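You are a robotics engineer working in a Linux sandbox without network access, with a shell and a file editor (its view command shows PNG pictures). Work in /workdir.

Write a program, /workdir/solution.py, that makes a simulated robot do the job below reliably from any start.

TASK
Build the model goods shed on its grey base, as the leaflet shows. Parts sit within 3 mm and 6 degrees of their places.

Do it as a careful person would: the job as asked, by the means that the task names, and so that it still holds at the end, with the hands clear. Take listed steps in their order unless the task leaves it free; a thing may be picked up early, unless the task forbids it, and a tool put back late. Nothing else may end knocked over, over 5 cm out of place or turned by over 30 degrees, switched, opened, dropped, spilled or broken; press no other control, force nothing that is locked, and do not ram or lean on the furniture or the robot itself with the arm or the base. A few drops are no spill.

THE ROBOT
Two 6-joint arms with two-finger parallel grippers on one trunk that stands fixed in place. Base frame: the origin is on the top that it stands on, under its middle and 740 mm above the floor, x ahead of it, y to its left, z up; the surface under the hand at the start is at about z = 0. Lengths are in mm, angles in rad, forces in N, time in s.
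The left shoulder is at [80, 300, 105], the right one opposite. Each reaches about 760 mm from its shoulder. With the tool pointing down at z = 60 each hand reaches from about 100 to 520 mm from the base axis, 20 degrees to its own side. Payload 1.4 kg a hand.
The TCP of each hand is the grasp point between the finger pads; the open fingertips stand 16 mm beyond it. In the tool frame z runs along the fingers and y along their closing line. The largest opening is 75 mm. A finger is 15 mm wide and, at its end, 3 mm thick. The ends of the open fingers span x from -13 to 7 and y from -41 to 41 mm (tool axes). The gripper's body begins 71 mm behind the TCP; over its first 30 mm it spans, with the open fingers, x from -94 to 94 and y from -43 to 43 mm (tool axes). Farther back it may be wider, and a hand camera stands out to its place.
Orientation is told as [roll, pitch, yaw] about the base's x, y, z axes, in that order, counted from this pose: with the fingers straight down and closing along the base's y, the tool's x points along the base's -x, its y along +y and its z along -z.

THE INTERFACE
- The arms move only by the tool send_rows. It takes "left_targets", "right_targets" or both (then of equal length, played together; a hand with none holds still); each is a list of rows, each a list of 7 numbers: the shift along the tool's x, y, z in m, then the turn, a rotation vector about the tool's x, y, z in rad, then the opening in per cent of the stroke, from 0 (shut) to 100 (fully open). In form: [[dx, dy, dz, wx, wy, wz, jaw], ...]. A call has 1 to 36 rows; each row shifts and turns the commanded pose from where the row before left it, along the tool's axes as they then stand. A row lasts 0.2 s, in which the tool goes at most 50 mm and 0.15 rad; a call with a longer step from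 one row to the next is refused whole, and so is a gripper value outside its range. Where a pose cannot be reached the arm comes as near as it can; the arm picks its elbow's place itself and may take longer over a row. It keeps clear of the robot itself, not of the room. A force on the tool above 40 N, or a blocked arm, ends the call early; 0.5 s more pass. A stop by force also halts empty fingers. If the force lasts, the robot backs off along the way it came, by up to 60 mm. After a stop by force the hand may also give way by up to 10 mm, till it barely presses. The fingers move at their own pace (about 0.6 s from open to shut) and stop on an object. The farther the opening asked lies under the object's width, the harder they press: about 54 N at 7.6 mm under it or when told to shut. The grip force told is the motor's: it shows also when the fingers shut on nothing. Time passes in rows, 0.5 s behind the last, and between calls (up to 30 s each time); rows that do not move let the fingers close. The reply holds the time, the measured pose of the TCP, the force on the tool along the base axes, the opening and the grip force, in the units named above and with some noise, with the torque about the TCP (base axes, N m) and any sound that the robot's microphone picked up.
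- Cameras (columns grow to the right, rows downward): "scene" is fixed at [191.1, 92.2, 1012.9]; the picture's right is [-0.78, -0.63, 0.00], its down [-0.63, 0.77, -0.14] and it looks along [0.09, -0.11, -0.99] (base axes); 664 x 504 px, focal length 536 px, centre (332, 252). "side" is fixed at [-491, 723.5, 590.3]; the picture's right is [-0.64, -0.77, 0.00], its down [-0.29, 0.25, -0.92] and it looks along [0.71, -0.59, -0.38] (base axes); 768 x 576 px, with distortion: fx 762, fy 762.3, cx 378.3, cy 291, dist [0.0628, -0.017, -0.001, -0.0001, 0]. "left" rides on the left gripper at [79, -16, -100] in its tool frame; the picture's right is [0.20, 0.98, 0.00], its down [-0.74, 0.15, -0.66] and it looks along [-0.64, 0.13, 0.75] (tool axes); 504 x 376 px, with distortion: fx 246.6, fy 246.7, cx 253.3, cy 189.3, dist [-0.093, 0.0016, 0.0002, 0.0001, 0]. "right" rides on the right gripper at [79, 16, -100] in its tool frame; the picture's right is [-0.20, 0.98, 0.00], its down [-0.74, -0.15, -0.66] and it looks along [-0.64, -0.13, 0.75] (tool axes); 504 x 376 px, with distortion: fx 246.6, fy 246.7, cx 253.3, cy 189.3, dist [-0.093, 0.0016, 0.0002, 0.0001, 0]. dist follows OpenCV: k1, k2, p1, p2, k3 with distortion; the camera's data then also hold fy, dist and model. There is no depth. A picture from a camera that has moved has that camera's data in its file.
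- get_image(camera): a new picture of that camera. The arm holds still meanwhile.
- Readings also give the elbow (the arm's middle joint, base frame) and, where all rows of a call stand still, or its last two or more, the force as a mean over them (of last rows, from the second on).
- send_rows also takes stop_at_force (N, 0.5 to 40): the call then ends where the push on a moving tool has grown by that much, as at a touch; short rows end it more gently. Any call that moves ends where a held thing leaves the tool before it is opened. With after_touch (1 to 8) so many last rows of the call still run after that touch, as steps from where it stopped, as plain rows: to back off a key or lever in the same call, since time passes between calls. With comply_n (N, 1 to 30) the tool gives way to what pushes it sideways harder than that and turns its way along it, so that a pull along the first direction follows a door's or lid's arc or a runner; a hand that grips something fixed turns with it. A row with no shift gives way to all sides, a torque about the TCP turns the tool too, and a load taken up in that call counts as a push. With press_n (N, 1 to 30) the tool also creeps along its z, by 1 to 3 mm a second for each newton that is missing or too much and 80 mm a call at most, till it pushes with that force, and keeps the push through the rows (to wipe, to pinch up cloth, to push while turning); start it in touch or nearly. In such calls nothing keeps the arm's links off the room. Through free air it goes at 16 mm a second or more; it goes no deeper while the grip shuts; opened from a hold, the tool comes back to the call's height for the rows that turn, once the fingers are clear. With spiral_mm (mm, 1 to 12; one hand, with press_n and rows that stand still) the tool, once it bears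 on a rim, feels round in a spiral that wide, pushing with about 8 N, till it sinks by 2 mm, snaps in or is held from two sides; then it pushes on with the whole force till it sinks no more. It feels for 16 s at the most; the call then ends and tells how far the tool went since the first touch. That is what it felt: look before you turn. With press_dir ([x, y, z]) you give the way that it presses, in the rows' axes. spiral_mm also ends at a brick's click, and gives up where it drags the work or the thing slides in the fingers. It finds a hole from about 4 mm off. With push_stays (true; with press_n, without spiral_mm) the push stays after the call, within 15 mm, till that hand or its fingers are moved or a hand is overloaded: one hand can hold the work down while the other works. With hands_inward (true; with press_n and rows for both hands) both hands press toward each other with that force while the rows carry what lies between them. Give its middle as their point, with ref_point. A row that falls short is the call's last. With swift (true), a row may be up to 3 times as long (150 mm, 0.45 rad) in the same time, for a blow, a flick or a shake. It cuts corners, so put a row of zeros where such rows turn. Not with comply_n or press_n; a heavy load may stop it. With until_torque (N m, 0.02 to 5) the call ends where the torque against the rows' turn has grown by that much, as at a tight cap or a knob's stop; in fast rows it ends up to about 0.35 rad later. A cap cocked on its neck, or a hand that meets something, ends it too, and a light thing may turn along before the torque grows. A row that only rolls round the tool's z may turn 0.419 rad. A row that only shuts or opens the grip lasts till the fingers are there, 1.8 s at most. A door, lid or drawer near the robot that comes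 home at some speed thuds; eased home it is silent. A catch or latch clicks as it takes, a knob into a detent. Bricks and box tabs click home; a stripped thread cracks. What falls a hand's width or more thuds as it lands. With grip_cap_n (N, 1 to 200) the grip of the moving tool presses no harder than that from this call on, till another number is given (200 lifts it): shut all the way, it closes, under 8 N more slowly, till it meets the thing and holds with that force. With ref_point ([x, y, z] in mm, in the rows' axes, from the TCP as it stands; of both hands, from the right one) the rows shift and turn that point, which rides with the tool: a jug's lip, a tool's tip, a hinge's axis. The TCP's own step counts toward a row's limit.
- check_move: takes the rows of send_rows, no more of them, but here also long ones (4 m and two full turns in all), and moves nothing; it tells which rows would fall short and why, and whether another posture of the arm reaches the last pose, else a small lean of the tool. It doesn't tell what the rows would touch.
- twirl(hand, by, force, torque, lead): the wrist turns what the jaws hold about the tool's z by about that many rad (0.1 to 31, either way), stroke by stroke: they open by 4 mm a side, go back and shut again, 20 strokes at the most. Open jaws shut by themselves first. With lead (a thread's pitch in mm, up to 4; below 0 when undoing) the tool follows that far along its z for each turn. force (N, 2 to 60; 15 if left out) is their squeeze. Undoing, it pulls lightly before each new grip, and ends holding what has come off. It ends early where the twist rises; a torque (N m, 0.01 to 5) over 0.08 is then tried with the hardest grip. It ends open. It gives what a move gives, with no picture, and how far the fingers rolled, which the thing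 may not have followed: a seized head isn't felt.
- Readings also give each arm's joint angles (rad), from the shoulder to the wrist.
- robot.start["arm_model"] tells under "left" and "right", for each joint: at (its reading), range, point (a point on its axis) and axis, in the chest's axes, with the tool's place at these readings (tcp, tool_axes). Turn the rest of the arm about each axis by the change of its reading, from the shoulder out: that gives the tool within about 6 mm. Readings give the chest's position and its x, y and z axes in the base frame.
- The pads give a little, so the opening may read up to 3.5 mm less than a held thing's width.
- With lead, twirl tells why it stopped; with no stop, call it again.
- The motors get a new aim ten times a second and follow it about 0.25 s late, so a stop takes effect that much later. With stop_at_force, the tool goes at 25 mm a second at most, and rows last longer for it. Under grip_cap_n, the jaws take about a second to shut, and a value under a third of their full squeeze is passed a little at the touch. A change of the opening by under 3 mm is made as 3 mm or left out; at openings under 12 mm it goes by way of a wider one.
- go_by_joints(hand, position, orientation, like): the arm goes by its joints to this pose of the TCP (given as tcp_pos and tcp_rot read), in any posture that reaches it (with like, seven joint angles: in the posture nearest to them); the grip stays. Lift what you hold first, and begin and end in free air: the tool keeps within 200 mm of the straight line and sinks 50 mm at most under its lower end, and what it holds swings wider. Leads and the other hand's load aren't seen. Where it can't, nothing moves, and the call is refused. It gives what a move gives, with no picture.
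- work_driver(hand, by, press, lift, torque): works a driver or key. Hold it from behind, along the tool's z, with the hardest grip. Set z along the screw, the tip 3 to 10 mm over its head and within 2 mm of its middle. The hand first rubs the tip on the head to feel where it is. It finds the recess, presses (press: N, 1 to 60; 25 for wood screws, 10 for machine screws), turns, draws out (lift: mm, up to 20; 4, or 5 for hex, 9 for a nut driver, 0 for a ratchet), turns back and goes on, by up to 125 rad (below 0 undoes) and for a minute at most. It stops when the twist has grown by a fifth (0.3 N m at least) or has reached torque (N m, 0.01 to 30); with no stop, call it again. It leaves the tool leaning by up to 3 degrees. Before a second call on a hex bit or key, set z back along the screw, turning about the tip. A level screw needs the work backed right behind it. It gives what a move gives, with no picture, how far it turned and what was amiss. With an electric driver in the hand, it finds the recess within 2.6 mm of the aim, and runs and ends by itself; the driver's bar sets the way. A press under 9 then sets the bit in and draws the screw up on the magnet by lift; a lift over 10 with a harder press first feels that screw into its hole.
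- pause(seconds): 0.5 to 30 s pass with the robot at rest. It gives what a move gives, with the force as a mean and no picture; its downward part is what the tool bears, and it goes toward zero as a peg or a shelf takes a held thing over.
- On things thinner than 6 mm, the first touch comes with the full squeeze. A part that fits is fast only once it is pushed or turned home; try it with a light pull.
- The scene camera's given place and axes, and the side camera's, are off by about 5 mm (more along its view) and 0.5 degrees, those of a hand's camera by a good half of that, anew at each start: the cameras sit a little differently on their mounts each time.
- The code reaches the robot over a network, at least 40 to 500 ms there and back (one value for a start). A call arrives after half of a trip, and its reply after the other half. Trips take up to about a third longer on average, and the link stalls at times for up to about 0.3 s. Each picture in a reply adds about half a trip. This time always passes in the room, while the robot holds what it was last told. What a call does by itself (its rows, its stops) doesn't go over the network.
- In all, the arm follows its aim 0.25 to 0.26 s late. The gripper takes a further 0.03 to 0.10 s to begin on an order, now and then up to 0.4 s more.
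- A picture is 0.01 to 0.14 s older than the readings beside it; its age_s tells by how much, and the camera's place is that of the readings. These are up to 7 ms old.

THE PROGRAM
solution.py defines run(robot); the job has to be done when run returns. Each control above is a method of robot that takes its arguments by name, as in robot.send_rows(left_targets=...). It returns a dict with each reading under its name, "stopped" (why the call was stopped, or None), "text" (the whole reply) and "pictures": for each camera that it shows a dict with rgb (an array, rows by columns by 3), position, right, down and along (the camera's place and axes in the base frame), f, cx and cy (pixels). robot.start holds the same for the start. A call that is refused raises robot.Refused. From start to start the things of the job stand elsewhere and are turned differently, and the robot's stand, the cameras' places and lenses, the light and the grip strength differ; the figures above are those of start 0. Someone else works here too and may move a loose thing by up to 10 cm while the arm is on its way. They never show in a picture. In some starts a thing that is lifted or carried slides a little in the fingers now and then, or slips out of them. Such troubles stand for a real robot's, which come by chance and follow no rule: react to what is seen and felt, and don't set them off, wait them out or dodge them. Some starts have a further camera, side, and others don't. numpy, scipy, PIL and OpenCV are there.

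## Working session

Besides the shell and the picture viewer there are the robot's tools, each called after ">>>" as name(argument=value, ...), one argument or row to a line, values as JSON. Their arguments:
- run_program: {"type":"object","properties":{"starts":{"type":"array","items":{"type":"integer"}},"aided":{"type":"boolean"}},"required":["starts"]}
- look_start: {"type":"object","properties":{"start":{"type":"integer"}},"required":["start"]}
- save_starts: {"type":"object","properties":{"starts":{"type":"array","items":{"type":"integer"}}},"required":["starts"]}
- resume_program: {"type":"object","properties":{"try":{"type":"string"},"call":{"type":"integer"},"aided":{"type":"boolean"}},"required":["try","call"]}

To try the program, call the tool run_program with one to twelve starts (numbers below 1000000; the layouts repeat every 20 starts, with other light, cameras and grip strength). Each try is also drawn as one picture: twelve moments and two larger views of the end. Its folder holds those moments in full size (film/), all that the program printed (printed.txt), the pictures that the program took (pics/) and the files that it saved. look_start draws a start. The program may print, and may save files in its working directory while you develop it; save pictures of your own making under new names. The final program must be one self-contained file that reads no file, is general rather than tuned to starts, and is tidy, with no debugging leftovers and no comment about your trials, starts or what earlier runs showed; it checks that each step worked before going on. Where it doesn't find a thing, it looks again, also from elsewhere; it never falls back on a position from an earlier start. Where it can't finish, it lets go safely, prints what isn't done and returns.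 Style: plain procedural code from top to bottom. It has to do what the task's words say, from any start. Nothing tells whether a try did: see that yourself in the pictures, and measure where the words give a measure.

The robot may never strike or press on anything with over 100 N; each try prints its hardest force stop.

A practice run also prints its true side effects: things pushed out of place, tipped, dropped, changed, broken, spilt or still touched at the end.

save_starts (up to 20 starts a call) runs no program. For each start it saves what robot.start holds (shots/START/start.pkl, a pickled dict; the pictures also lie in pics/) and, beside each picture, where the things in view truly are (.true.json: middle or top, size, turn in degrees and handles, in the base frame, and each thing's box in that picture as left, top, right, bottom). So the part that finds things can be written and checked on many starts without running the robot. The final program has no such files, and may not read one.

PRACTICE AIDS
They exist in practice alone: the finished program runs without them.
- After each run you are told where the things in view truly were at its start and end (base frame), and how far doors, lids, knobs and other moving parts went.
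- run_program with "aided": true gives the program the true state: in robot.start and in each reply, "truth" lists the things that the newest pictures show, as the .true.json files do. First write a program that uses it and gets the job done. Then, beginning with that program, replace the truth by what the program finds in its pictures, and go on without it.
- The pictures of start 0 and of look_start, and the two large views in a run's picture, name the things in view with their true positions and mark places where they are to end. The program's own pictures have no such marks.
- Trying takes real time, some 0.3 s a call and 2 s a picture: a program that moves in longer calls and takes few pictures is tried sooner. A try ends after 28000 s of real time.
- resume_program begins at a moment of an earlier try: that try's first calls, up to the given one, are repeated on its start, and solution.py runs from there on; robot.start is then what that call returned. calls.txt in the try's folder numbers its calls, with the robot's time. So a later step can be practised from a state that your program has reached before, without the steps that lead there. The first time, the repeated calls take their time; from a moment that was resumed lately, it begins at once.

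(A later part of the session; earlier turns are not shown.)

```bash
cd /workdir/dev/src; cat f_arms.py g_plan.py
```

```text
# ---------------------------------------------------------------- the arms

HANDS = {"left": 1, "right": -1}
ARMS = {}
FOOT = (60.0, 300.0, 105.0)
SHOULDER, UPPER_ARM, FOREARM, FOREARM_BEND, WRIST = 20.0, 264.0, 252.24, 0.2402, 74.1
DOWN = np.diag([-1.0, 1.0, -1.0, 1.0])
WRIST_TO_TCP = at(44.0, 0.0, 166.2)
LOWEST = np.array([-2.58, -1.536, 0.45, -1.536, -1.536, -2.059])
HIGHEST = np.array([2.58, 2.059, 3.054, 1.536, 1.536, 2.059])
FRICTION = np.array([0.006, 0.019, 0.017, 0.014, 0.012, 0.011])  # how far each joint trails its aim
STROKE = 75.0
ERROR_KINDS = {"zero": [0.02, 0.04, 0.04, 0.05, 0.04, 0.03],
               "sag": [1e-4, 0.008, 0.008, 0.012, 0.012, 1e-4],
               "play": [0.003, 1e-4, 1e-4, 0.001, 0.001, 0.001]}
UNMODELLED = spread(1.0, 1.0, 1.0, 0.25, 0.25, 0.25)
JITTER = spread(0.4, 0.4, 0.3, 0.08, 0.08, 0.08)


def links(q):
    """The poses of upper arm, forearm, wrist and TCP on the arm's foot, at these joint angles."""
    q = np.moveaxis(q, -1, 0)
    upper = turn("z", q[0]) @ at(x=SHOULDER) @ turn("y", q[1])
    fore = upper @ at(z=UPPER_ARM) @ turn("y", q[2] - FOREARM_BEND)
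    wrist = fore @ at(z=FOREARM) @ turn("y", q[3] + FOREARM_BEND) @ at(z=WRIST) @ turn("y", -np.pi)
    return upper, fore, wrist, wrist @ turn("x", q[4]) @ turn("z", q[5]) @ DOWN @ WRIST_TO_TCP


def joints_for(T):
    """The joint angles for these poses of the TCP on the arm's foot; nan where out of reach."""
    W = T @ inverse(WRIST_TO_TCP) @ DOWN
    heading = np.arctan2(W[..., 1, 3], W[..., 0, 3])
    M = turn("z", -heading) @ W
    pitch = np.arctan2(M[..., 0, 2], M[..., 2, 2]) + np.pi
    out, up = M[..., 0, 3] - SHOULDER - WRIST * np.sin(pitch), M[..., 2, 3] - WRIST * np.cos(pitch)
    cosine = (out ** 2 + up ** 2 - UPPER_ARM ** 2 - FOREARM ** 2) / (2 * UPPER_ARM * FOREARM)
    bend = np.arccos(np.where(np.abs(cosine) < 1, cosine, np.nan))
    shoulder = np.arctan2(out, up) - np.arctan2(FOREARM * np.sin(bend), UPPER_ARM + FOREARM * np.cos(bend))
    return np.stack([heading, shoulder, bend + FOREARM_BEND, pitch - shoulder - bend - FOREARM_BEND,
                     np.arcsin(np.clip(-M[..., 1, 2], -1, 1)), np.arctan2(M[..., 1, 0], M[..., 1, 1])], -1)


def jacobian(q):
    """The shift and turn of the TCP, in the tool's axes, for each joint's turn."""
    D = inverse(links(q)[3]) @ links(q + 1e-5 * np.eye(6))[3]
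    return np.c_[D[:, :3, 3], D[:, 2, 1], D[:, 0, 2], D[:, 1, 0]].T / 1e-5


def foot_of(hand):
    return at(FOOT[0], FOOT[1] * HANDS[hand], FOOT[2])


def joints_at(hand, T):
    """The true joint angles that bring the TCP to these poses of the map."""
    return joints_for(inverse(where(hand + " foot")) @ T @ inverse(FRAMES[hand]["T"]))


def error_sizes(q, side):
    """How strongly each kind of joint error acts: always, by the hand's lever, by the last move."""
    heights = apply(links(q + 1e-4 * np.eye(7, 6))[3], [(-30, 0, -110)])[:, 0, 2]
    return {"zero": np.ones(6), "sag": (heights[6] - heights[:6]) / 1e-4 / 300, "play": side}


def joint_errors(hand, q, side):
    """How far the joints truly are from their readings."""
    return sum(FRAMES[f"{hand} {kind}"]["errors"] * size for kind, size in error_sizes(q, side).items())


def place_arm(hand):
    """Sets the arm's frame by its readings and by what is known of their errors."""
    arm = ARMS[hand]
    arm["q"] = arm["read"] + joint_errors(hand, arm["read"], arm["side"])
    sizes, J = error_sizes(arm["read"], arm["side"]), jacobian(arm["q"])
    FRAMES[hand + " arm"].update(T=links(arm["q"])[3],
                                 gain=sum(J * size @ FRAMES[f"{hand} {kind}"]["gain"] for kind, size in sizes.items()))


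def room_in_joints(hand, q):
    """How far the joints stay inside their ranges, truly and by their readings."""
    read = q - FRAMES[hand + " zero"]["errors"]
    room = np.minimum(np.minimum(q, read - FRICTION) - LOWEST, HIGHEST - np.maximum(q, read + FRICTION))
    return np.nan_to_num(room.min(-1), nan=-1.0)


def take_joints(hand, read):
    """Takes in new joint readings; what the error model misses fades as the posture changes."""
    arm, rows = ARMS[hand], FRAMES[hand]["rows"]
    way = length(read - arm["read"])
    if way > 0.003:
        kept = np.exp(-way / 0.8)
        FRAMES[hand]["T"] = nudge(kept * offset(np.eye(4), FRAMES[hand]["T"]))
        COV[rows, :] *= kept
        COV[:, rows] *= kept
        loosen(hand, (1 - kept ** 2) * UNMODELLED + JITTER)
    arm["read"] = read
    place_arm(hand)


def read_pose(reply, hand):
    turned = Rotation.from_euler("xyz", reply[hand + "_tcp_rot"]).as_matrix()
    return pose(turned, reply[hand + "_tcp_pos"]) @ DOWN


def take_readings(reply):
    for hand, arm in ARMS.items():
        take_joints(hand, joints_for(inverse(foot_of(hand)) @ read_pose(reply, hand)))
        arm["opening"] = reply[hand + "_opening"]
        for side in (-1, 1):
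            put(f"{hand} finger {side}", at(y=side * arm["opening"] / 2), spread(0, 0.3, 0, 0, 0, 0), hand, FINGERS[side])


def enter_arms(start):
    for hand in HANDS:
        T = read_pose(start, hand)
        ARMS[hand] = {"read": joints_for(inverse(foot_of(hand)) @ T), "side": np.zeros(6), "bias": np.zeros(6), "band": FRICTION,
                      "jaw": STROKE, "held": None, "mount": inverse(T) @ camera_pose(start["pictures"][hand])}
        for kind, sizes in ERROR_KINDS.items():
            put(f"{hand} {kind}", np.eye(4), np.diag(np.square(sizes)))
        put(hand + " foot", foot_of(hand), spread(20, 20, 20, 0.4, 0.4, 0))
        put(hand + " arm", np.eye(4), np.zeros((6, 6)), hand + " foot")
        put(hand, np.eye(4), UNMODELLED, hand + " arm")
        put(hand + " grip", np.eye(4), np.zeros((6, 6)), hand)
        put(hand + " camera", ARMS[hand]["mount"], spread(2.2, 2.2, 2.8, 0.3, 0.3, 0.3), hand)
    take_readings(start)
    for hand in HANDS:
        settle(hand, where(hand), (6, 6, 6, 30, 30, 30))


# ---------------------------------------------------------------- moving

def set_aim(robot, hand):
    """Makes the pose that the arm reads its commanded pose, from which the next rows count."""
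    arm = ARMS[hand]
    arm["aim"] = np.clip(arm["read"], LOWEST + 0.01, HIGHEST - 0.01)
    T = foot_of(hand) @ links(arm["aim"])[3] @ DOWN
    try:
        take_readings(robot.go_by_joints(hand=hand, position=T[:3, 3].tolist(),
                                         orientation=Rotation.from_matrix(T[:3, :3]).as_euler("xyz").tolist()))
    except robot.Refused:
        pass


def send_aims(robot, hand, aims, rest, **options):
    """Plays these joint aims as rows. False if the robot ended that early."""
    arm, rows = ARMS[hand], []
    jaw = float(np.clip(arm["jaw"] / STROKE, 0, 1) * 100)
    for aim in aims:
        T = links(np.linspace(arm["aim"], aim, 9))[3]
        count = int(max(max(length(step[:3]) / 42, length(step[3:]) / 0.13) for step in map(offset, T, T[1:])) * 8) + 1
        T = links(np.linspace(arm["aim"], aim, count + 1))[3]
        rows += [[*(step * (0.001, 0.001, 0.001, 1, 1, 1)).tolist(), jaw] for step in map(offset, T, T[1:])]
        arm["aim"] = aim
    rows += [[0.0] * 6 + [jaw]] * rest
    for first in range(0, len(rows), 36):
        reply = robot.send_rows(**{hand + "_targets": rows[first:first + 36]}, **options)
        take_readings(reply)
        if reply["stopped"] or "out of reach" in reply["text"]:
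            set_aim(robot, hand)
            return False
    return True


def aims_along(hand, path):
    """The aims that lead the true joints along a path: each leads its joint by the friction."""
    arm = ARMS[hand]
    here, aim, aims = arm["q"], arm["aim"], []
    for q in path:
        moves = np.abs(q - here) > 0.0015
        side = np.where(moves, np.sign(q - here), arm["side"])
        lead = side * arm["band"] + arm["bias"] - joint_errors(hand, q - arm["q"] + arm["read"], side)
        if (side != arm["side"]).any():
            aims.append(np.where(moves, here + lead - 0.15 * side * arm["band"], aim))
        here, aim, arm["side"] = np.where(moves, q, here), np.where(moves, q + lead, aim), side
        aims.append(aim)
    return np.clip(aims, LOWEST + 0.003, HIGHEST - 0.003)


def follow(robot, hand, path, rest=3, free=True):
    """Leads the arm along a path of true joint angles; in free air, learns how far it trails."""
    arm = ARMS[hand]
    before = arm["read"]
    done = send_aims(robot, hand, aims_along(hand, path), rest)
    if done and free and rest > 1:
        trailed = arm["aim"] - arm["read"] - arm["side"] * arm["band"] - arm["bias"]
        trailed = np.clip(trailed, -0.008, 0.008) * (np.abs(arm["read"] - before) > 0.003)
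        arm["bias"] = arm["bias"] + 0.2 * trailed
        arm["band"] = np.clip(arm["band"] + 0.12 * trailed * arm["side"], 0.4 * FRICTION, 2 * FRICTION)
    return done


def line(hand, A, B, step=12.0):
    """The joint angles along a straight line of the TCP, without its first pose."""
    way = offset(A, B)
    count = int(max(length(way[:3]) / step, length(way[3:]) / 0.08)) + 1
    return joints_at(hand, np.array([A @ nudge(way * k / count) for k in range(1, count + 1)]))


def go_straight(robot, hand, T, step=12.0, **options):
    path = line(hand, where(hand), T, step)
    return not np.isnan(path).any() and follow(robot, hand, path, **options)


def set_jaws(robot, hand, opening, **options):
    ARMS[hand]["jaw"] = opening
    return send_aims(robot, hand, [], 2, **options)


# ---------------------------------------------------------------- keeping clear

def finger_balls():
    """Balls (x, y, z, radius) that fill the finger on the +y side, with its pad at y = 0."""
    heights, backs, thicknesses = np.array(FINGER_SECTIONS[::-1])[:, [0, 2, 4]].T
    balls = []
    for z in (13.5, 8, 1, -7, -16, -27, -40, -55, -72):
        radius = max(np.interp(z, heights, thicknesses) / 2, 2.0)
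        front, back = 7.5 - radius, np.interp(z, heights, backs) + 0.7 * radius
        count = int((front - back) / max(8.0, 1.6 * radius)) + 2
        balls += [(x, radius, z, radius) for x in np.linspace(back, front, count)]
    return np.array(balls)


FINGER_BALLS = finger_balls()
BODY_BALLS = np.array([(x, y, -80, 22) for x in (-72, -44, -14) for y in (-25, 0, 25)]
                      + [(-44, 0, -125, 32), (-44, 0, -166, 34), (0, 0, -135, 14), (40, 0, -122, 16), (80, 0, -108, 22)], float)
LINK_BALLS = [np.array(balls, float) for balls in (
    [(0, 0, z, 42) for z in (90, 150, 210, 264)],
    [(-30, 0, z, 40) for z in (40, 100, 160, 220)],
    [(0, 0, WRIST, 42), (0, 0, 35, 36), (62, 0, 18, 40)])]
FIXTURES = {}


def hand_balls(hand, opening):
    fingers = FINGER_BALLS + (0, opening / 2, 0, 0)
    body = BODY_BALLS.copy()
    body[-2:, 1] = HANDS[hand] * np.array([-8, -16])
    return np.concatenate([fingers, fingers * (1, -1, 1, 1), body])


def moved_hull(planes, T):
    normals = planes[:, :3] @ T[:3, :3].T
    return np.c_[normals, planes[:, 3] - normals @ T[:3, 3]]


def obstacles(skip=()):
    """The planes of all convex hulls in the room, apart from these things and what the hands hold."""
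    hulls = [hull for some in FIXTURES.values() for hull in some]
    for name in things():
        if name not in skip and not set(lineage(name)) & set(HANDS):
            hulls += [moved_hull(planes, where(name)) for planes in FRAMES[name]["form"]["hulls"]]
    return hulls


def gaps(centres, radii, hulls):
    """For each set of balls, the least gap to these hulls."""
    points = centres.reshape(-1, 3).T.astype(np.float32)
    least = np.full(points.shape[1], 1e3, np.float32)
    for planes in hulls:
        planes = planes.astype(np.float32)
        least = np.minimum(least, (planes[:, :3] @ points + planes[:, 3:]).max(0))
    return (least.reshape(centres.shape[:-1]) - radii).min(-1)


def clearance(hand, q, opening, hulls, load=None):
    """The least gap, at each of these joint angles, between the room and the arm with its load,
    which is given as points in the tool's axes."""
    *arm, tool = [where(hand + " foot") @ T for T in links(q)]
    balls = hand_balls(hand, opening)
    if load is not None:
        balls = np.concatenate([np.c_[load, np.zeros(len(load))], balls])
    centres = np.concatenate([apply(T, some[:, :3]) for T, some in zip([tool @ FRAMES[hand]["T"], *arm], [balls, *LINK_BALLS])], -2)
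    radii = np.concatenate([some[:, 3] for some in [balls, *LINK_BALLS]])
    body = slice(len(balls) - len(BODY_BALLS), len(balls))
    upper_arm = centres[..., None, len(balls):len(balls) + 4, :]
    own = (length(centres[..., body, None, :] - upper_arm).min(-1) - radii[body]).min(-1) - 50
    beyond_shoulder = np.arange(len(radii)) != len(balls)
    return np.minimum(own, gaps(centres[..., beyond_shoulder, :], radii[beyond_shoulder], hulls))


def load_of(hand):
    name = ARMS[hand]["held"]
    return apply(where(name, hand), FRAMES[name]["form"]["outline"]) if name else None


def route(hand, goal):
    """Joint angles to pass on the way to the goal, high enough to clear the room; None if none do."""
    start, hulls, load = ARMS[hand]["q"], obstacles(), load_of(hand)
    opening = max(ARMS[hand]["opening"], ARMS[hand]["jaw"])
    ends = clearance(hand, np.array([start, goal]), opening, hulls, load)
    raised = [(a, b) for a in (0, 0.12, 0.25, 0.45) for b in (0, 0.12, 0.25, 0.45)]
    vias = np.array([start, goal]) - np.array(raised)[..., None] * (0, 1, 0, 0, 0, 0)
    best = None
    for _ in range(6):
        corners = np.concatenate([np.tile(start, (len(vias), 1, 1)), vias, np.tile(goal, (len(vias), 1, 1))], 1)
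        q = np.concatenate([np.linspace(corners[:, k], corners[:, k + 1], count, axis=1) for k, count in enumerate((8, 30, 8))], 1)
        way = np.cumsum(length(np.diff(q, axis=1, prepend=q[:, :1]) * (1, 1, 1, 0.6, 0.6, 0.3)), 1) * 330
        wanted = np.minimum(ends[0] + 0.25 * way, ends[1] + 0.25 * (way[:, -1:] - way)) - 2
        lack = (np.minimum(wanted, 25.0) - clearance(hand, q, opening, hulls, load)).max(1)
        cost = way[:, -1] + 60 * np.maximum(lack, 0) + 1e4 * (room_in_joints(hand, vias).min(1) < -0.03)
        k = cost.argmin()
        if best is None or cost[k] < best[0]:
            best = cost[k], lack[k], vias[k]
        if best[1] <= 1:
            break
        vias = best[2] + RANDOM.normal(size=(24, 2, 6)) * (0.12, 0.15, 0.2, 0.2, 0.1, 0.2) * RANDOM.uniform(0.2, 1.5, (24, 1, 1))
    return [*best[2], goal] if best[1] < 8 else None


def travel(robot, hand, goal):
    """Brings the arm to these joint angles, clear of the room."""
    path = None if np.isnan(goal).any() else route(hand, goal)
    return path is not None and follow(robot, hand, np.repeat(path, (2, 2, 1), axis=0))


def parked(hand):
    return np.array([1.9 * HANDS[hand], -0.45, 1.75, 1.3, 0.0, 0.0])


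def park(robot, hand):
    return np.abs(ARMS[hand]["q"] - parked(hand)).max() < 0.2 or travel(robot, hand, parked(hand))


def enter_fixtures(scene_camera):
    """The table, the arms' columns and the trunk with the pole that leans toward the fixed camera."""
    FIXTURES["table"] = [np.array([[0, 0, 1.0, 0]])]
    FIXTURES["trunk"] = [drum(52, (0, 110), "lead", sides=10)["planes"],
                         solid([(x + k * scene_camera[0], y + k * scene_camera[1], k * scene_camera[2])
                                for x in (-45, 45) for y in (-45, 45) for k in (0, 0.6)], "lead")["planes"]]
    FIXTURES["columns"] = [moved_hull(part["planes"], at(FOOT[0], FOOT[1] * side)) for side in HANDS.values()
                           for part in (drum(55, (0, 140), "lead", sides=10), block(70, 204, (0, 8), "lead"))]
```

```bash
cd /workdir/dev/src; cat h_find.py h_look.py i_grasp.py; cat ../dv.py; cat ../t1.py
```

```text
# ---------------------------------------------------------------- finding things

WORK_AREA = np.array([(0.0, -760.0), (660.0, 760.0)])
COLOUR_DOUBT = np.array([0.7, 0.28, 0.28], np.float32)


def mismatch(tones, wanted):
    """From 0 to about 2: how unlike these tones are."""
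    return 0.5 * np.log1p(np.square((tones - wanted) / COLOUR_DOUBT).sum(-1))


def pixel_grid(low, high, stride):
    """The middles of the squares of stride by stride pixels, from the low square up to the high one."""
    return (np.stack(np.meshgrid(np.arange(low[0], high[0]), np.arange(low[1], high[1])), -1) + 0.5) * stride - 0.5


def compare(view, names, stride):
    """The picture's tones freed of its colour cast, how badly these things explain them, and how high those stand there."""
    C, size = where(view["camera"]), view["size"] // stride
    directions = rays(view, pixel_grid((0, 0), size, stride).reshape(-1, 2))
    depth, _, colour = cast(C, directions, names)
    points = apply(C, directions * depth[:, None])
    tones = tone(cv2.resize(view["rgb"][:size[1] * stride, :size[0] * stride], size, interpolation=cv2.INTER_AREA))
    misses = tones - tone(colour).reshape(tones.shape)
    inside = ((points[:, :2] > WORK_AREA[0]) & (points[:, :2] < WORK_AREA[1])).all(1)
    some, colour_cast = misses.reshape(-1, 3)[inside][::7], np.zeros(3)
    for _ in range(12):
        colour_cast = np.average(some, axis=0, weights=np.exp(-4 * mismatch(some, colour_cast)))
    return ((tones - colour_cast).astype(np.float32), mismatch(misses, colour_cast).astype(np.float32),
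            points[:, 2].reshape(tones.shape[:2]))


def slide(view, name, compared, stride, reach):
    """Slides the likeness of a thing over the picture by up to so many squares.

    Returns how much better, up to 1, it explains the picture at its best, and the shift on the table to there.
    """
    C, names = where(view["camera"]), family(name)
    outline = np.concatenate([apply(where(other), FRAMES[other]["form"]["outline"]) for other in names])
    pixels = project(view, apply(inverse(C), outline)) / stride
    low, high = pixels.min(0).astype(int) - 5, pixels.max(0).astype(int) + 7
    grid = pixel_grid(low, high, stride)
    _, owner, colour = cast(C, rays(view, grid.reshape(-1, 2)), names)
    inside = (owner >= 0).reshape(grid.shape[:2]).astype(np.float32)
    rim = cv2.dilate(inside, np.ones((11, 11))) - cv2.dilate(inside, np.ones((5, 5)))
    rows, columns = [np.arange(low[k] - reach, high[k] + reach) for k in (1, 0)]
    tones, miss, height = [image[np.ix_(rows.clip(0, len(image) - 1), columns.clip(0, image.shape[1] - 1))] for image in compared]
    shown = (height < outline[:, 2].max()) * np.outer(rows == rows.clip(0, len(compared[1]) - 1), columns == columns.clip(0, compared[1].shape[1] - 1))
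    score = -(name != "leaflet") * 0.7 * cv2.matchTemplate(miss * shown, rim, cv2.TM_CCORR) / rim.sum()
    shades, shade = np.unique(colour * (owner >= 0)[:, None], axis=0, return_inverse=True)
    for k in range(1, len(shades)):
        gain = (miss - mismatch(tones, tone(shades[k]).astype(np.float32))) * shown
        score += cv2.matchTemplate(gain, (shade == k).reshape(inside.shape).astype(np.float32), cv2.TM_CCORR) / inside.sum()
    _, best, _, spot = cv2.minMaxLoc(score)
    middle = outline.mean(0)
    way = C[:3, :3] @ rays(view, project(view, apply(inverse(C), [middle]))[0] + (np.array(spot) - reach) * stride)
    return best, C[:3, 3] + way * (middle[2] - C[2, 3]) / way[2] - middle


def stands_free(name):
    """Whether a thing's middle lies outside all other things."""
    form = FRAMES[name]["form"]
    return gaps(apply(where(name), [(form["low"] + form["high"]) / 2]), 0, obstacles(family(name) + ["mat"])) > 0


def candidates(view, name, rests, area):
    """The poses, with scores and the best first, in which the picture may show a thing: it rests in
    one of the given poses, turned about the vertical by up to the angle given with it, and within this area."""
    frame, C, kept = FRAMES[name], where(view["camera"]), FRAMES[name]["T"]
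    size = (frame["form"]["high"] - frame["form"]["low"])[:2]
    pixel = C[2, 3] / view["focal"][0]
    stride, cell = int(np.sqrt(size.prod()) / pixel / 35) + 1, 0.09 * C[2, 3] + 0.1 * size.max()
    compared = compare(view, [other for other in things() if other not in family(name)], stride)
    cells = np.stack(np.meshgrid(*[np.linspace(a, b, int((b - a) / cell) * 2 + 3)[1::2] for a, b in area.T], 0), -1).reshape(-1, 3)
    seen = apply(inverse(C), cells)
    cells = cells[(seen[:, 2] > 0.5 * length(seen)) & (np.abs(project(view, seen) / view["size"] - 0.5) < 0.56).all(1)]

    def attempt(T, reach):
        frame["T"] = T
        score, shift = slide(view, name, compared, stride, int(reach / pixel / stride) + 1)
        frame["T"] = at(*shift) @ T
        return score if stands_free(name) else -1.0, frame["T"]

    found, step = [], 30 * DEG * min(1.0, (size.min() / size.max()) ** 0.5 * 1.2)
    for middle, (rest, span) in itertools.product(cells, rests):
        yaws = np.linspace(-span, span, int(2 * span / step) + 2)[:-1] + span / (int(2 * span / step) + 1)
        found += [max((attempt(at(*middle, yaw) @ rest, 0.75 * cell) for yaw in yaws), key=first)]
    found = sorted(found, key=first, reverse=True)[:4]
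    for turned in (0.33 * step, 0.11 * step):
        found = [max((attempt(pose(rotation((0, 0, k * turned)) @ T[:3, :3], T[:3, 3]), 0.15 * cell) for k in (-1, 0, 1)), key=first)
                 for _, T in found]
    frame["T"] = kept
    return sorted(found, key=first, reverse=True)


def first(pair):
    return pair[0]


# ---------------------------------------------------------------- looking

def picture(robot, hand):
    shot = robot.get_image(camera=hand)["pictures"][hand]
    take_joints(hand, joints_for(inverse(foot_of(hand)) @ camera_pose(shot) @ inverse(ARMS[hand]["mount"])))
    return make_view(hand + " camera", shot)


def confirm(view, names, share=0.55, count=25):
    """Fits these things to the picture, and keeps the fit if enough of their edges show."""
    before = remember()
    counts, shares = np.array(list(fit(view, names).values())).T
    good = counts.sum() >= count and counts @ shares >= share * counts.sum()
    if not good:
        recall(before)
    return good


# ---------------------------------------------------------------- choosing a grasp

# Where the fingers may take each kind of part: the point, the turn of their closing line from
# the part's y axis, and the part's width there.
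HOLDS = {
    "post": [((0, 0, 60), 0, 16), ((0, 0, 60), 90, 16)],
    "plain": [((x, 0, 52), 0, 6) for x in (-6, 6)],
    "window": [((x, 0, 62), 0, 6) for x in (-6, 6)],
    "door": [((x, 0, 60), 0, 6) for x in (-6, 6)],
    "gable": [((0, 0, 72), 0, 6)],
    "partition": [((0, 0, 72), 0, 6)],
    "beam": [((x, 0, 18), 0, 10) for x in (-30, 0, 30)],
    "roof": [((x, 0, 52), 0, 22) for x in (-49, 49)],
}
LIFT = 45.0


def kind_of(name):
    return name.rstrip(" 0123456789")


def grasps(kind):
    """All poses of the TCP on a part of this kind, and the part's width at each."""
    tilts = turn("y", np.arange(-180, 180, 10) * DEG) @ DOWN
    poses = [at(*point, yaw=(across + half) * DEG) @ tilts for point, across, _ in HOLDS[kind] for half in (0, 180)]
    return np.concatenate(poses), np.repeat([width for *_, width in HOLDS[kind]], 2 * len(tilts))


def ease(hand, poses, heights, openings, hulls):
    """How well the hand gets to each pose from above: up to 1, and below 0 if it does not."""
    q = joints_at(hand, at(z=np.array(heights), yaw=np.zeros(len(heights))) @ poses[:, None])
    room = room_in_joints(hand, q).min(1)
    worth = np.full(len(poses), -9.0)
    for opening in np.unique(openings):
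        some = (room > 0.005) & (poses[:, 2, 2] < -0.4) & (openings == opening)
        if some.any():
            gap = clearance(hand, q[some], opening, hulls).min(1)
            tilt = np.abs(np.arcsin(-poses[some, 2, 0]) - 10 * DEG)
            worth[some] = np.where(gap > 1, np.minimum(gap, 12) / 24 + np.minimum(room[some], 0.12) / 0.24, gap - 2) * (1 - 0.4 * tilt)
    return worth


def choose_grasp(name, targets, entry):
    """The best hand, grasp and target for bringing a part to one of these poses, with their worth."""
    poses, widths = grasps(kind_of(name))
    hulls, best = obstacles([name]), (-np.inf,)
    for hand in HANDS:
        taking = ease(hand, where(name) @ poses, (0, LIFT / 2, LIFT), widths + 20, hulls)
        for target in targets:
            giving = ease(hand, target @ poses, (0, entry / 2, entry + 18), widths + 8, hulls)
            worth = np.minimum(taking, giving) + 0.2 * np.maximum(taking, giving) * (np.minimum(taking, giving) > 0)
            k = worth.argmax()
            if worth[k] > best[0]:
                best = worth[k], hand, poses[k], widths[k], target
    return best
"""dev harness: the core plus logging, aided map, overlays"""
import glob,pickle,json,sys,time,os
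sys.path.insert(0,'/workdir/dev')
for _f in sorted(glob.glob('/workdir/dev/src/[a-z]_*.py')): exec(compile(open(_f).read(),_f,'exec'))
from camu import sheet,start
np.set_printoptions(precision=2,suppress=True,linewidth=200)
KIND={'goods shed base':'base','grooved timber post':'post','door panel':'door','window panel':'window','plain brick panel':'plain','plastered partition':'partition','brick gable':'gable','ridge beam':'beam','slate roof':'roof'}
def truth_of(s): return json.load(open(f'/workdir/shots/{s%20}/pics/000_scene.true.json'))['things']
def aided_map(truth,leaf=((470,257),(507,-143))):
    x,y=truth[1]['centre'][0]+25,truth[1]['centre'][1]-48
    put('mat',at(x+98,y+225),spread(3,3,.1,.01,.01,.1),form=FORMS['mat'])
    put('post rack',at(x,y),spread(.5,.5,.1,.02,.02,.2),form=FORMS['post rack']);put('wall rack',at(x+45,y+450),spread(2,2,.1,.02,.02,.2),form=FORMS['wall rack'])
    n={}
    for t in truth:
        k=KIND[t['name']];n[k]=n.get(k,0)+1;name=f'{k} {n[k]}' if k in('post','window','gable') else k
        put(name,at(*t['centre'][:2],t['foot_top_z'][0],t['yaw']*DEG),spread(.7,.7,.1,.05,.05,.6) if k in('base','roof','beam') else spread(.6,.6,.1,.2,.2,.6),form=FORMS[k])
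    A,B=np.array(leaf,float);u=unit(B-A);m=np.array([-u[1],u[0]])
    FIXTURES['leaflet']=[solid([(*(p+m*d),z) for p in(A-5*u,B+5*u) for d,z in((0,0),(150,262),(250,0))],'lead')['planes']]
LOG=[];_picture=picture;_fit=fit;T0=time.time()
def picture(robot,hand):
    v=_picture(robot,hand);LOG.append(dict(view={**v,'rgb':v['rgb'].astype(np.uint8),'slopes':{}},hand=hand,arms={h:dict(a) for h,a in ARMS.items()},before=small(remember()),fits=[]));v['n']=len(LOG)-1;return v
def small(m): return m[0].astype(np.float32)[:6*len(m[1]),:6*len(m[1])].copy(),{n:{k:v for k,v in f.items() if k not in('form','gain')} for n,f in m[1].items()}
def fit(view,names):
    t=time.time();r=_fit(view,names)
    if 'n' in view: LOG[view['n']]['fits'].append((names,r,small(remember())[1]))
    say('  fit',view.get('n'),{k:(int(c),round(float(s),2)) for k,(c,s) in r.items() if c},f'{time.time()-t:.1f}s');return r
OUT=[]
def say(*a):
    OUT.append(' '.join(str(x) for x in a))
    if os.path.basename(os.getcwd())=='dev': print(OUT[-1])
    else: open('say.txt','a').write(f'[{time.time()-T0:.0f}] '+OUT[-1]+'\n')
def dump(): pickle.dump(LOG,open('log.pkl','wb'))
def rundir(n,s=''): return sorted(glob.glob(f'/workdir/runs/{n:03d}_*{s}'))[0]
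def runlog(n,s=''): return pickle.load(open(rundir(n,s)+'/log.pkl','rb'))
def form_of(n): return FINGERS[int(n.split()[-1])] if 'finger' in n else FORMS.get(kind_of(n))
def load(l,k=None):
    """sets the map to before a logged picture (k None) or after its k-th fit"""
    cov,fr=l['before'];fr=fr if k is None or not l['fits'] else l['fits'][k][2]
    FRAMES.clear();COV[:]=0;COV[:len(cov),:len(cov)]=cov;ARMS.clear();ARMS.update({h:dict(a) for h,a in l['arms'].items()})
    for n,f in fr.items(): FRAMES[n]={**f,'form':form_of(n),'gain':np.eye(len(COV))[f['rows']]}
    for h in HANDS: place_arm(h)
    return {**l['view'],'rgb':l['view']['rgb'].astype(np.float32),'slopes':{}}
def overlay(view,names,s=2,crop=None,gam=0.7):
    im=(255*(view['rgb']/255)**gam).astype(np.uint8);im=cv2.resize(im,None,fx=s,fy=s,interpolation=cv2.INTER_CUBIC)
    e=expected_edges(view,names) if names else {'index':[]}
    if len(e['index']):
        px,_=edge_pixels(view,e);m,w=measure(view,e,px,2.5)
        for p,a,b in zip(px,m,w): cv2.circle(im,tuple(int(round(v*16)) for v in (p+.5)*s-.5),14,(0,255,0) if abs(a)<1 and b>.3 else (255,255,0) if b>.3 else (255,0,255),-1,cv2.LINE_AA,4)
    return im if crop is None else im[int(crop[2]*s):int(crop[3]*s),int(crop[0]*s):int(crop[1]*s)]
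def show(n,idx,s=1.5,cols=3,crop=(52,452,0,260),names=None,k=-1,st='',out='a'):
    L=runlog(n,st) if isinstance(n,int) else n;ims=[]
    for i in idx:
        v=load(L[i],k);ims.append(overlay(v,[x for x in things() if 'finger' not in x or L[i]['hand'] in x] if names is None else names,s,crop))
    sheet(ims,cols,f'/workdir/v/{out}.png',1,list(idx))
def rect(view,T,ax,ra,rb,off,s=8,gam=0.6,grid=10):
    """view of the plane of thing pose T (camera axes) spanned by axes ax=(a,b); b is up"""
    a=np.arange(ra[0],ra[1],1/s);b=np.arange(rb[1],rb[0],-1/s);A,B=np.meshgrid(a,b);P=np.full((A.size,3),float(off));P[:,ax[0]]=A.ravel();P[:,ax[1]]=B.ravel()
    m=project(view,apply(T,P)).astype(np.float32).reshape(*A.shape,2)
    im=(255*(np.clip(cv2.remap(view['rgb'],m[...,0],m[...,1],cv2.INTER_CUBIC),0,255)/255.)**gam).astype(np.uint8)
    for x in range(-200,201,grid):
        for y in range(-200,201,grid): cv2.circle(im,(int((x-ra[0])*s),int((rb[1]-y)*s)),2 if x==0 or y==0 else 1,(0,255,255),-1)
    return im
def six(x): return np.r_[x[:3],x[3:]/DEG].round(2)
def begin(robot,layout):
    enter_arms(robot.start);enter_fixtures(robot.start['pictures']['scene']['position']);aided_map(truth_of(layout))
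    for h in HANDS:
        confirm(make_view(h+' camera',robot.start['pictures'][h]),[f'{h} finger -1',f'{h} finger 1'],0.3);set_aim(robot,h)
        say(h,'mount',six(offset(ARMS[h]['mount'],FRAMES[h+' camera']['T'])))
def scenery(): return [n for n in things() if not set(lineage(n))&set(HANDS)]
def simple_pick(robot,name,hand,G,width):
    ARMS[hand]['jaw']=width+20
    for k in range(2):
        goal=at(z=LIFT)@where(name)@G
        say('travel',travel(robot,hand,joints_at(hand,goal)) if k==0 else go_straight(robot,hand,goal));v=picture(robot,hand);confirm(v,scenery());say(' off',six(offset(at(z=LIFT)@where(name)@G,where(hand))),six(doubt(hand,name)))
    go_straight(robot,hand,where(name)@G);v=picture(robot,hand);confirm(v,scenery());say(' off',six(offset(where(name)@G,where(hand))),six(doubt(hand,name)))
    set_jaws(robot,hand,0,grip_cap_n=30);send_aims(robot,hand,[],5);say('opening',ARMS[hand]['opening'])
    hang(name,hand);ARMS[hand]['held']=name;loosen(name,spread(1,1,1,1.5,1.5,1.5));g=where(name,hand)
    go_straight(robot,hand,at(z=LIFT)@where(hand),free=False);v=picture(robot,hand);confirm(v,scenery());confirm(v,[name]);say(' in hand',six(offset(g,where(name,hand))),six(doubt(name,hand)))
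def view_from(robot,P,az,tilt,dist=115,row=90,hands=('left','right')):
    best=None;hulls=obstacles()
    for h in hands:
        n=400;a=az*DEG+RANDOM.normal(size=n)*0.2;t=tilt*DEG+RANDOM.normal(size=n)*0.15;d=dist*(1+0.6*RANDOM.random(n)**2);r=row+RANDOM.normal(size=n)*20
        T=turn('z',a)@turn('y',-t)@DOWN;ray=unit(np.c_[RANDOM.normal(size=n)*0.15,(r-189)/246.6,np.ones(n)])*d[:,None]
        T[:,:3,3]=P-apply(T@FRAMES[h+' camera']['T'],ray[:,None])[:,0];q=joints_at(h,T);ok=room_in_joints(h,q)>0.03
        if not ok.any(): continue
        c=np.where(clearance(h,q[ok],75,hulls)>12,np.abs(a-az*DEG)[ok]+np.abs(t-tilt*DEG)[ok]+2*(d[ok]/dist-1),99);k=c.argmin()
        if c[k]<99 and (best is None or c[k]<best[0]): best=c[k],h,q[ok][k]
    if best is None: say('no view',P,az,tilt);return
    h=best[1];park(robot,'left' if h=='right' else 'right');ARMS[h]['jaw']=75
    if not travel(robot,h,best[2]): say('no travel');return
    v=picture(robot,h);confirm(v,scenery(),0.4);return v
from shp import *
SP={'base':180,'roof':180,'beam':90,'chimney':45,'vent':90,'barrel':0,'pot':0,'mat':5,'leaflet':10}
def kit():
    put('post rack',at(-98,-225),spread(.5,.5,0,0,0,.1),'mat',FORMS['post rack']);put('wall rack',at(-53,225),spread(.5,.5,0,0,0,.1),'mat',FORMS['wall rack'])
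    for k,h in enumerate(RACK_HOLES): put(f'post {k+1}',at(*h,4),spread(.4,.4,.1,.2,.2,.6),'post rack',FORMS['post'])
    for k,h in RACK_SLOTS.items(): put(k,at(*h,4,np.pi/2),spread(.4,.4,.1,.2,.2,.6),'wall rack',FORMS[kind_of(k)])
def survey(p,s):
    FRAMES.clear();COV[:]=0;enter_arms(start(s));enter_fixtures(p['position']);tr={KIND[t['name']]:t for t in truth_of(s)};P=np.array(truth_of(s)[1]['centre'][:2])+(25,-48)
    put('scene',camera_pose(p),spread(5,5,10,.6,.6,.6));v=make_view('scene',p);out=[]
    put('mat',at(*(P+(98,225))),spread(.5,.5,0,0,0,.05),form=FORMS['mat']);kit()
    for n in ('base','roof','beam'): put(n,at(*tr[n]['centre'][:2],0,tr[n]['yaw']*DEG),spread(.5,.5,0,0,0,.5),form=FORMS[n])
    r=dv._fit(v,scenery());out.append(str(six(offset(camera_pose(p),where('scene')))))
    for n in ('leaflet','chimney','barrel','vent','pot'):
        put(n,at(),spread(10,10,0,0,0,2),form=FORMS[n]);t=time.time()
        M=where('mat')[:2,3];area=np.array([M+(60,-120),M+(220,120)]) if n=='leaflet' else np.clip([M-(500,430),M+(300,430)],*WORK_AREA)
        c=candidates(v,n,[(np.eye(4),SP[n]*DEG)],area);FRAMES[n]['T']=c[0][1];o=[x for x in c if length(x[1][:3,3]-c[0][1][:3,3])>25]
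        out.append(f"{n} {c[0][0]:.2f}/{o[0][0] if o else 0:.2f} {(where(n)[:2,3]-M*(n=='leaflet')).round().astype(int)} {yaw_of(where(n))/DEG:.0f}")
    print(s,' | '.join(out),flush=True);return v
if __name__=='__main__':
  R={}
  for s in map(int,sys.argv[2:]):
    v=survey(start(s)['pictures']['scene'],s);R[s]=({n:where(n) for n in scenery()+['scene']},patches(v,1))
  pickle.dump(R,open(f'sc{sys.argv[1]}.pkl','wb'))
```

```bash
cd /workdir; cat solution.py; cat dev/camu.py; cat dev/shp.py | head -130; cat dev/parts.tpl | head -30; ls runs
```

```text
import sys; sys.path.insert(0,'/workdir/dev')
from dv import *
def run(robot):
  try:
    begin(robot,16)
    FIXTURES['small']=[moved_hull(block(44,44,(0,h),'lead')['planes'],at(x,y)) for x,y,h in((462,-35,30),(297,160,22),(150,-25,48),(105,-98,34))]
    for tag,P,hands,azs,tilts in (('door',(211,227,35),('left',),(0,180,-40),(10,35)),('window',(257,227,40),('left',),(0,180),(15,)),('gable',(350,317,60),('left',),(0,180,90,-90),(5,30)),
        ('beam',(431,150,8),('left',),(0,90,-90,180),(5,35)),('pot',(297,160,10),('left',),(0,90,-90,180),(0,35)),('chimney',(150,-25,20),('left',),(-90,-135,180,-45),(0,35)),
        ('chimney',(150,-25,20),('right',),(90,135,45,0),(0,35)),('barrel',(105,-98,15),('right',),(90,135,180),(0,35)),('vent',(462,-35,12),('right',),(0,45,90),(0,30)),('dimple',(408,-12,18),('right',),(0,90),(0,)),
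        ('roof',(408,-122,45),('right',),(0,90,-90),(0,35)),('roof',(386,-218,45),('right',),(0,90,-90),(0,35))):
        for az in azs:
            for t in tilts:
                if view_from(robot,np.array(P,float),az,t,hands=hands): LOG[-1]['tag']=tag
  finally: dump()
import numpy as np, cv2, json, pickle
from kin import *
def campose(p): 
    R=np.c_[p['right'],p['down'],p['along']];U,_,V=np.linalg.svd(R);return mk(U@V,p['position'])
def Kof(p): return np.array([[p['f'],0,p['cx']],[0,p.get('fy',p['f']),p['cy']],[0,0,1.]]),np.array(p.get('dist',[0]*5),float)
def proj(p,P,C=None):
    C=campose(p) if C is None else C
    X=(np.atleast_2d(P)-C[:3,3])@C[:3,:3];K,d=Kof(p)
    return cv2.projectPoints(X.astype(float),np.zeros(3),np.zeros(3),K,d)[0][:,0]
def ray(p,uv,C=None):
    C=campose(p) if C is None else C
    K,d=Kof(p);n=cv2.undistortPoints(np.array(uv,float).reshape(-1,1,2),K,d)[:,0]
    return C[:3,3],np.c_[n,np.ones(len(n))]@C[:3,:3].T
def onz(p,uv,z=0,C=None):
    o,d=ray(p,uv,C);return o+d*((z-o[2])/d[:,2])[:,None]
def tri(obs):
    A=np.zeros((3,3));b=np.zeros(3)
    for o,d in obs:
        d=d.ravel()/np.linalg.norm(d);M=np.eye(3)-np.outer(d,d);A+=M;b+=M@o
    return np.linalg.solve(A,b)
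def loadpic(path):
    p=json.load(open(path+'.json'));p['rgb']=cv2.imread(path+'.png')[:,:,::-1].copy();return p
def start(s): return pickle.load(open(f'/workdir/shots/{s}/start.pkl','rb'))
def sheet(ims,cols,path,scale=1,labels=None):
    h=max(i.shape[0] for i in ims);w=max(i.shape[1] for i in ims);rows=(len(ims)+cols-1)//cols
    W=np.zeros((int(h*scale)*rows,int(w*scale)*cols,3),np.uint8)
    for k,i in enumerate(ims):
        i=cv2.resize(i,(int(i.shape[1]*scale),int(i.shape[0]*scale)),interpolation=cv2.INTER_CUBIC if scale>1 else cv2.INTER_AREA)
        i=np.ascontiguousarray(i);cv2.putText(i,str(labels[k]) if labels else str(k),(3,14),0,0.5,(255,255,0),1)
        y,x=(k//cols)*int(h*scale),(k%cols)*int(w*scale);W[y:y+i.shape[0],x:x+i.shape[1]]=i
    cv2.imwrite(path,W[:,:,::-1])
from dv import *
import re
from scipy.spatial import cKDTree
TPL=open('/workdir/dev/parts.tpl').read()
PAR={k:float(v) for k,v in re.findall(r'<(\w+)=(-?[\d.]+)>',TPL)}
if os.path.exists('/workdir/dev/par2.json'): PAR.update({k:v for k,v in json.load(open('/workdir/dev/par2.json')).items() if k in PAR})
def text(P,nd=4): return re.sub(r'<(\w+)(=-?[\d.]+)?>',lambda m:'%g'%round(P[m[1]],nd),TPL)
import dv
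_cache={}
def forms(P):
    g=dict(vars(dv));sh=g['shape'];so=g['solid']
    def solid_(points,paint):
        k=(np.array(points,float).tobytes(),paint)
        if k not in _cache: _cache[k]=so(points,paint)
        return _cache[k]
    def shape_(solids,hulls=None,pitch=1.5):
        k=(tuple(id(s) for s in solids),pitch)
        if k not in _cache: _cache[k]=sh(solids,hulls,pitch)
        return _cache[k]
    dv.solid=solid_;g['solid']=solid_;g['shape']=shape_
    exec(text(P),g);dv.solid=so
    return {**g['FORMS'],'finger -1':g['FINGERS'][-1],'finger 1':g['FINGERS'][1]}
def use(F):
    FORMS.update({k:v for k,v in F.items() if 'finger' not in k});FINGERS.update({-1:F['finger -1'],1:F['finger 1']})
def key(n): return n.split(' ',1)[1] if 'finger' in n else kind_of(n)
def save():
    json.dump(PAR,open('/workdir/dev/par2.json','w'));open('/workdir/dev/src/c_parts.py','w').write(text(PAR,1))
def setup(item,W):
    """a map of its own for one view: things at W, the camera free"""
    FRAMES.clear();COV[:]=0
    put('cam',item['C'],spread(*item.get('sig',(2,2,2,.6,.6,.6))))
    for n,T in W.items(): put(n,T,np.zeros((6,6)),form=form_of(n))
    for n,T in item['riders'].items(): put(n,T,spread(*item.get('rs',{}).get(n,(.5,.5,.5,.3,.3,.3))),'cam',form=form_of(n))
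    return {**item['view'],'camera':'cam','rgb':item['view']['rgb'].astype(np.float32),'slopes':{}}
def item_of(l,k=-1):
    v=load(l,k);cam=v['camera']
    return dict(view=l['view'],C=where(cam),riders={n:where(n,cam) for n in things() if l['hand'] in lineage(n)}),{n:where(n) for n in scenery()}
def bundle(groups,pars,iters=3,reach=(3.5,2.5,2.5),sig=2.,quiet=False):
    """groups: (items, W, free) with free: name -> deviations"""
    dv.place_arm=lambda h:None
    for it in range(iters):
        F=forms(PAR);use(F);D={}
        for p in pars:
            G=forms({**PAR,p:PAR[p]+0.05})
            for k in F:
                if G[k] is not F[k]:
                    _,j=cKDTree(np.c_[G[k]['strewn'][:,:3],10*np.abs(G[k]['strewn'][:,3:6])]).query(np.c_[F[k]['strewn'][:,:3],10*np.abs(F[k]['strewn'][:,3:6])])
                    d=G[k]['strewn'][:,:3][j]-F[k]['strewn'][:,:3];w=G[k]['strewn'][:,3:6][j];d-=w*(d*w).sum(1)[:,None];d[length(d)>0.3]=0;D[p,k]=d/0.05
        trees={k:cKDTree(F[k]['strewn'][:,:3]) for k in F};cols={}
        for gi,(items,W,free) in enumerate(groups):
            for t in free: cols[gi,t]=len(pars)+6*len(cols)
        n=len(pars)+6*len(cols);H=np.zeros((n,n));b=np.zeros(n);H[:len(pars),:len(pars)]=np.eye(len(pars))/sig**2;tot=[];stat={}
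        for gi,(items,W,free) in enumerate(groups):
            for t in free:
                s=slice(cols[gi,t],cols[gi,t]+6);I=np.linalg.inv(spread(*free[t][1]));H[s,s]+=I;b[s]-=I@offset(free[t][0],W[t])
            for item in items:
                v=setup(item,W);own=['cam',*item['riders']];prior={o:FRAMES[o]['T'].copy() for o in own};pc={o:COV[FRAMES[o]['rows'],FRAMES[o]['rows']].copy() for o in own}
                for o,T in item.get('state',{}).items(): FRAMES[o]['T']=T
                names=[x for x in things() if x not in item.get('skip',())];rc=reach[min(it,len(reach)-1)];e=expected_edges(v,names)
                if not len(e['index']): continue
                px,mv=edge_pixels(v,e);m,w=measure(v,e,px,rc);J=np.einsum('nc,nck->nk',e['across'],mv);Js=np.zeros((len(m),n))
                Jall=J@np.concatenate([rates(x,'cam') for x in names]);Jo=np.concatenate([Jall[:,FRAMES[o]['rows']] for o in own],1)
                for i,nm in enumerate(names):
                    s=np.flatnonzero(e['index']==i)
                    if not len(s): continue
                    g=J[s,6*i:6*i+3];j=trees[key(nm)].query(e['points'][s])[1]
                    for q,p in enumerate(pars):
                        if (p,key(nm)) in D: Js[s,q]=(g*D[p,key(nm)][j]).sum(1)
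                    if nm in free: Js[s,cols[gi,nm]:cols[gi,nm]+6]=J[s,6*i:6*i+6]
                    stat.setdefault(key(nm),[]).append((np.abs(m[s])<1)&(w[s]>.3))
                Wt=w**2/(1+(m/(rc*0.4))**2)**2/0.6**2
                A=(Jo.T*Wt)@Jo;ro=Jo.T@(Wt*m)
                for k,o in enumerate(own):
                    I=np.linalg.inv(pc[o]);A[6*k:6*k+6,6*k:6*k+6]+=I;ro[6*k:6*k+6]-=I@offset(prior[o],FRAMES[o]['T'])
                B=(Js.T*Wt)@Jo;Ai=np.linalg.inv(A);H+=(Js.T*Wt)@Js-B@Ai@B.T;b+=Js.T@(Wt*m)-B@Ai@ro;tot.append(np.abs(m[w>.3]))
                item['back']=(Ai,B,ro,{o:FRAMES[o]['T'] for o in own})
        x=np.linalg.solve(H,b);sd=np.sqrt(np.diag(np.linalg.inv(H)))
        for q,p in enumerate(pars): PAR[p]=round(float(PAR[p]+x[q]),3)
        for gi,(items,W,free) in enumerate(groups):
            for t in free: W[t]=W[t]@nudge(x[cols[gi,t]:cols[gi,t]+6])
            for item in items:
                if 'back' in item:
                    Ai,B,ro,Ts=item.pop('back');y=Ai@(ro-B.T@x);item['state']={o:T@nudge(y[6*k:6*k+6]) for k,(o,T) in enumerate(Ts.items())}
        tot=np.concatenate(tot);print('it',it,'median miss',np.median(tot).round(3),len(tot),flush=True)
    use(forms(PAR))
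    if not quiet:
        print(' '.join(f'{p}={PAR[p]:.2f}({sd[q]:.2f})' for q,p in enumerate(pars)));print({k:round(float(np.concatenate(s).mean()),2) for k,s in stat.items()})
def enter(item,W):
    v=setup(item,W)
    for o,T in item.get('state',{}).items(): FRAMES[o]['T']=T
    return v
def crop_on(v,P,r=70,s=2,names=None):
    c=project(v,apply(inverse(where(v['camera'])),[P]))[0].astype(int);im=overlay(v,things() if names is None else names,s)
    return cv2.copyMakeBorder(im,*[int(r*s)]*4,cv2.BORDER_CONSTANT)[int(c[1]*s):int((c[1]+2*r)*s),int(c[0]*s):int((c[0]+2*r)*s)]
use(forms(PAR))
def cast2(C,directions,names):
    count=len(directions);falling=directions@C[2,:3]
    depth=np.where(falling<-1e-3,(-0.3-C[2,3])/np.minimum(falling,-1e-3),1e4)
    owner,paint,normal=np.full(count,-1),np.zeros(count,int),np.tile([0,0,1.],(count,1))
    for index,name in enumerate(names):
        form,T=FRAMES[name]["form"],where(name);local=inverse(T)@C
        origin,ways=local[:3,3],directions@local[:3,:3].T+1e-9
        a,b=(form["low"]-0.1-origin)/ways,(form["high"]+0.1-origin)/ways
        enter,leave=np.minimum(a,b).max(1),np.maximum(a,b).min(1);near=np.flatnonzero((enter<leave)&(leave>0)&(enter<depth))
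        if not len(near): continue
        normals=form["planes"][...,:3];rate=(ways[near]@normals.reshape(-1,3).T).reshape(len(near),*normals.shape[:2])+1e-12
        reach=-(normals@origin+form["planes"][...,3])/rate;entering=np.where(rate<0,reach,-1e9);enter=entering.max(2)
        enter[(enter>np.where(rate>0,reach,1e9).min(2))|(enter<0)]=1e9
        first,each=enter.argmin(1),np.arange(len(near));hit=enter[each,first]<depth[near];face,chosen=entering[each,first].argmax(1)[hit],near[hit]
        depth[chosen],owner[chosen]=enter[each,first][hit],index;paint[chosen]=form["paints"][first[hit]];normal[chosen]=normals[first[hit],face]@T[:3,:3].T
    return depth,owner,paint,normal
def patches(v,step=2):
    """mean colour of each visible face: thing, paint, normal, camera-axes normal, ray facing, count, colour, depth"""
    C=where(v['camera']);px=np.mgrid[0:v['size'][1]:step,0:v['size'][0]:step][::-1].transpose(1,2,0).astype(float);d=rays(v,px.reshape(-1,2));names=things()
    depth,owner,paint,normal=cast2(C,d,names);lab=np.unique(np.c_[owner,paint,(normal*4).round()],axis=0,return_inverse=True)[1].reshape(px.shape[:2]).astype(np.float32)
    k=np.ones((3,3),np.uint8);pure=(cv2.erode(lab,k)==cv2.dilate(lab,k)).ravel();col=v['rgb'][::step,::step].reshape(-1,3);out=[];P=apply(C,d*depth[:,None])
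    for l in np.unique(lab):
        s=np.flatnonzero((lab.ravel()==l)&pure&(depth<(450 if C[2,3]<600 else 2000))&((owner>=0)|((P[:,0]>100)&(P[:,0]<420)&(np.abs(P[:,1])<230))))
        if len(s)>=3: out.append((names[owner[s[0]]] if owner[s[0]]>=0 else 'table',PAINT_NAMES[paint[s[0]]],normal[s[0]],normal[s[0]]@C[:3,:3],-float(unit(d[s].mean(0))@(normal[s[0]]@C[:3,:3])),len(s),np.median(col[s],0) if PAINT_NAMES[paint[s[0]]] in('table','mat') else col[s].mean(0),float(depth[s].mean())))
    return out


# ---------------------------------------------------------------- the kit

FINGER_SECTIONS = [(<fz=13.6>, <f0=7.2>, <k0=-3.5>, <i0=-0.2>, <t0=2.4>), (0.2, <f1=7.5>, <k1=-15.6>, <i1=-0.2>, <t1=4.6>), (-13.5, <f2=7.5>, <k2=-28.0>, <i2=0.6>, <t2=7.0>),
                   (-57.7, 7.6, -68.0, 3.2, 25.0), (-62.0, 7.6, -90.0, 3.2, 25.0)]  # z, front, back, inside, outside
SOCKETS = [(x, y) for x in (-78, -10, 58) for y in (-40, 40)]
RACK_HOLES = [(x, y) for x in (-25, 25) for y in (-48, 0, 48)]
RACK_SLOTS = {"door": (-69, -48), "window 1": (-23, -48), "window 2": (23, -48), "plain": (69, -48),
              "partition": (-69, 42), "gable 1": (0, 42), "gable 2": (69, 42)}
DECK = 18.0


def finger(side):
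    solids = [solid([(x, side * y, z) for z, *xy in pair for x in xy[:2] for y in xy[2:]], "finger")
              for pair in zip(FINGER_SECTIONS, FINGER_SECTIONS[1:])]
    form = shape(solids + [box((-90, 9), sorted((-60 * side, 25 * side)), (-100, -60), "finger")])
    return {**form, "strewn": form["strewn"][form["strewn"][:, 2] > -45]}


def oblongs(middles, x_size, y_size):
    return [(x - x_size / 2, x + x_size / 2, y - y_size / 2, y + y_size / 2) for x, y in middles]


def base():
    slab = pierced((-<bx=102>, <bx>), (-<by=62>, <by>), (0, DECK), oblongs(SOCKETS, <sw=16.5>, <sw>), 4, "stone")
    return shape(slab + [box((<stx0=-64>, <stx1=-24>), (<sty0=-58.3>, <sty1=-48.5>), (DECK, 20), "step")], [block(204, 124, (0, DECK), "stone")])


def wall_rack():
002_start0
003_start1
004_start16
005_start36
006_start36
007_start56
008_start76
009_start96
```

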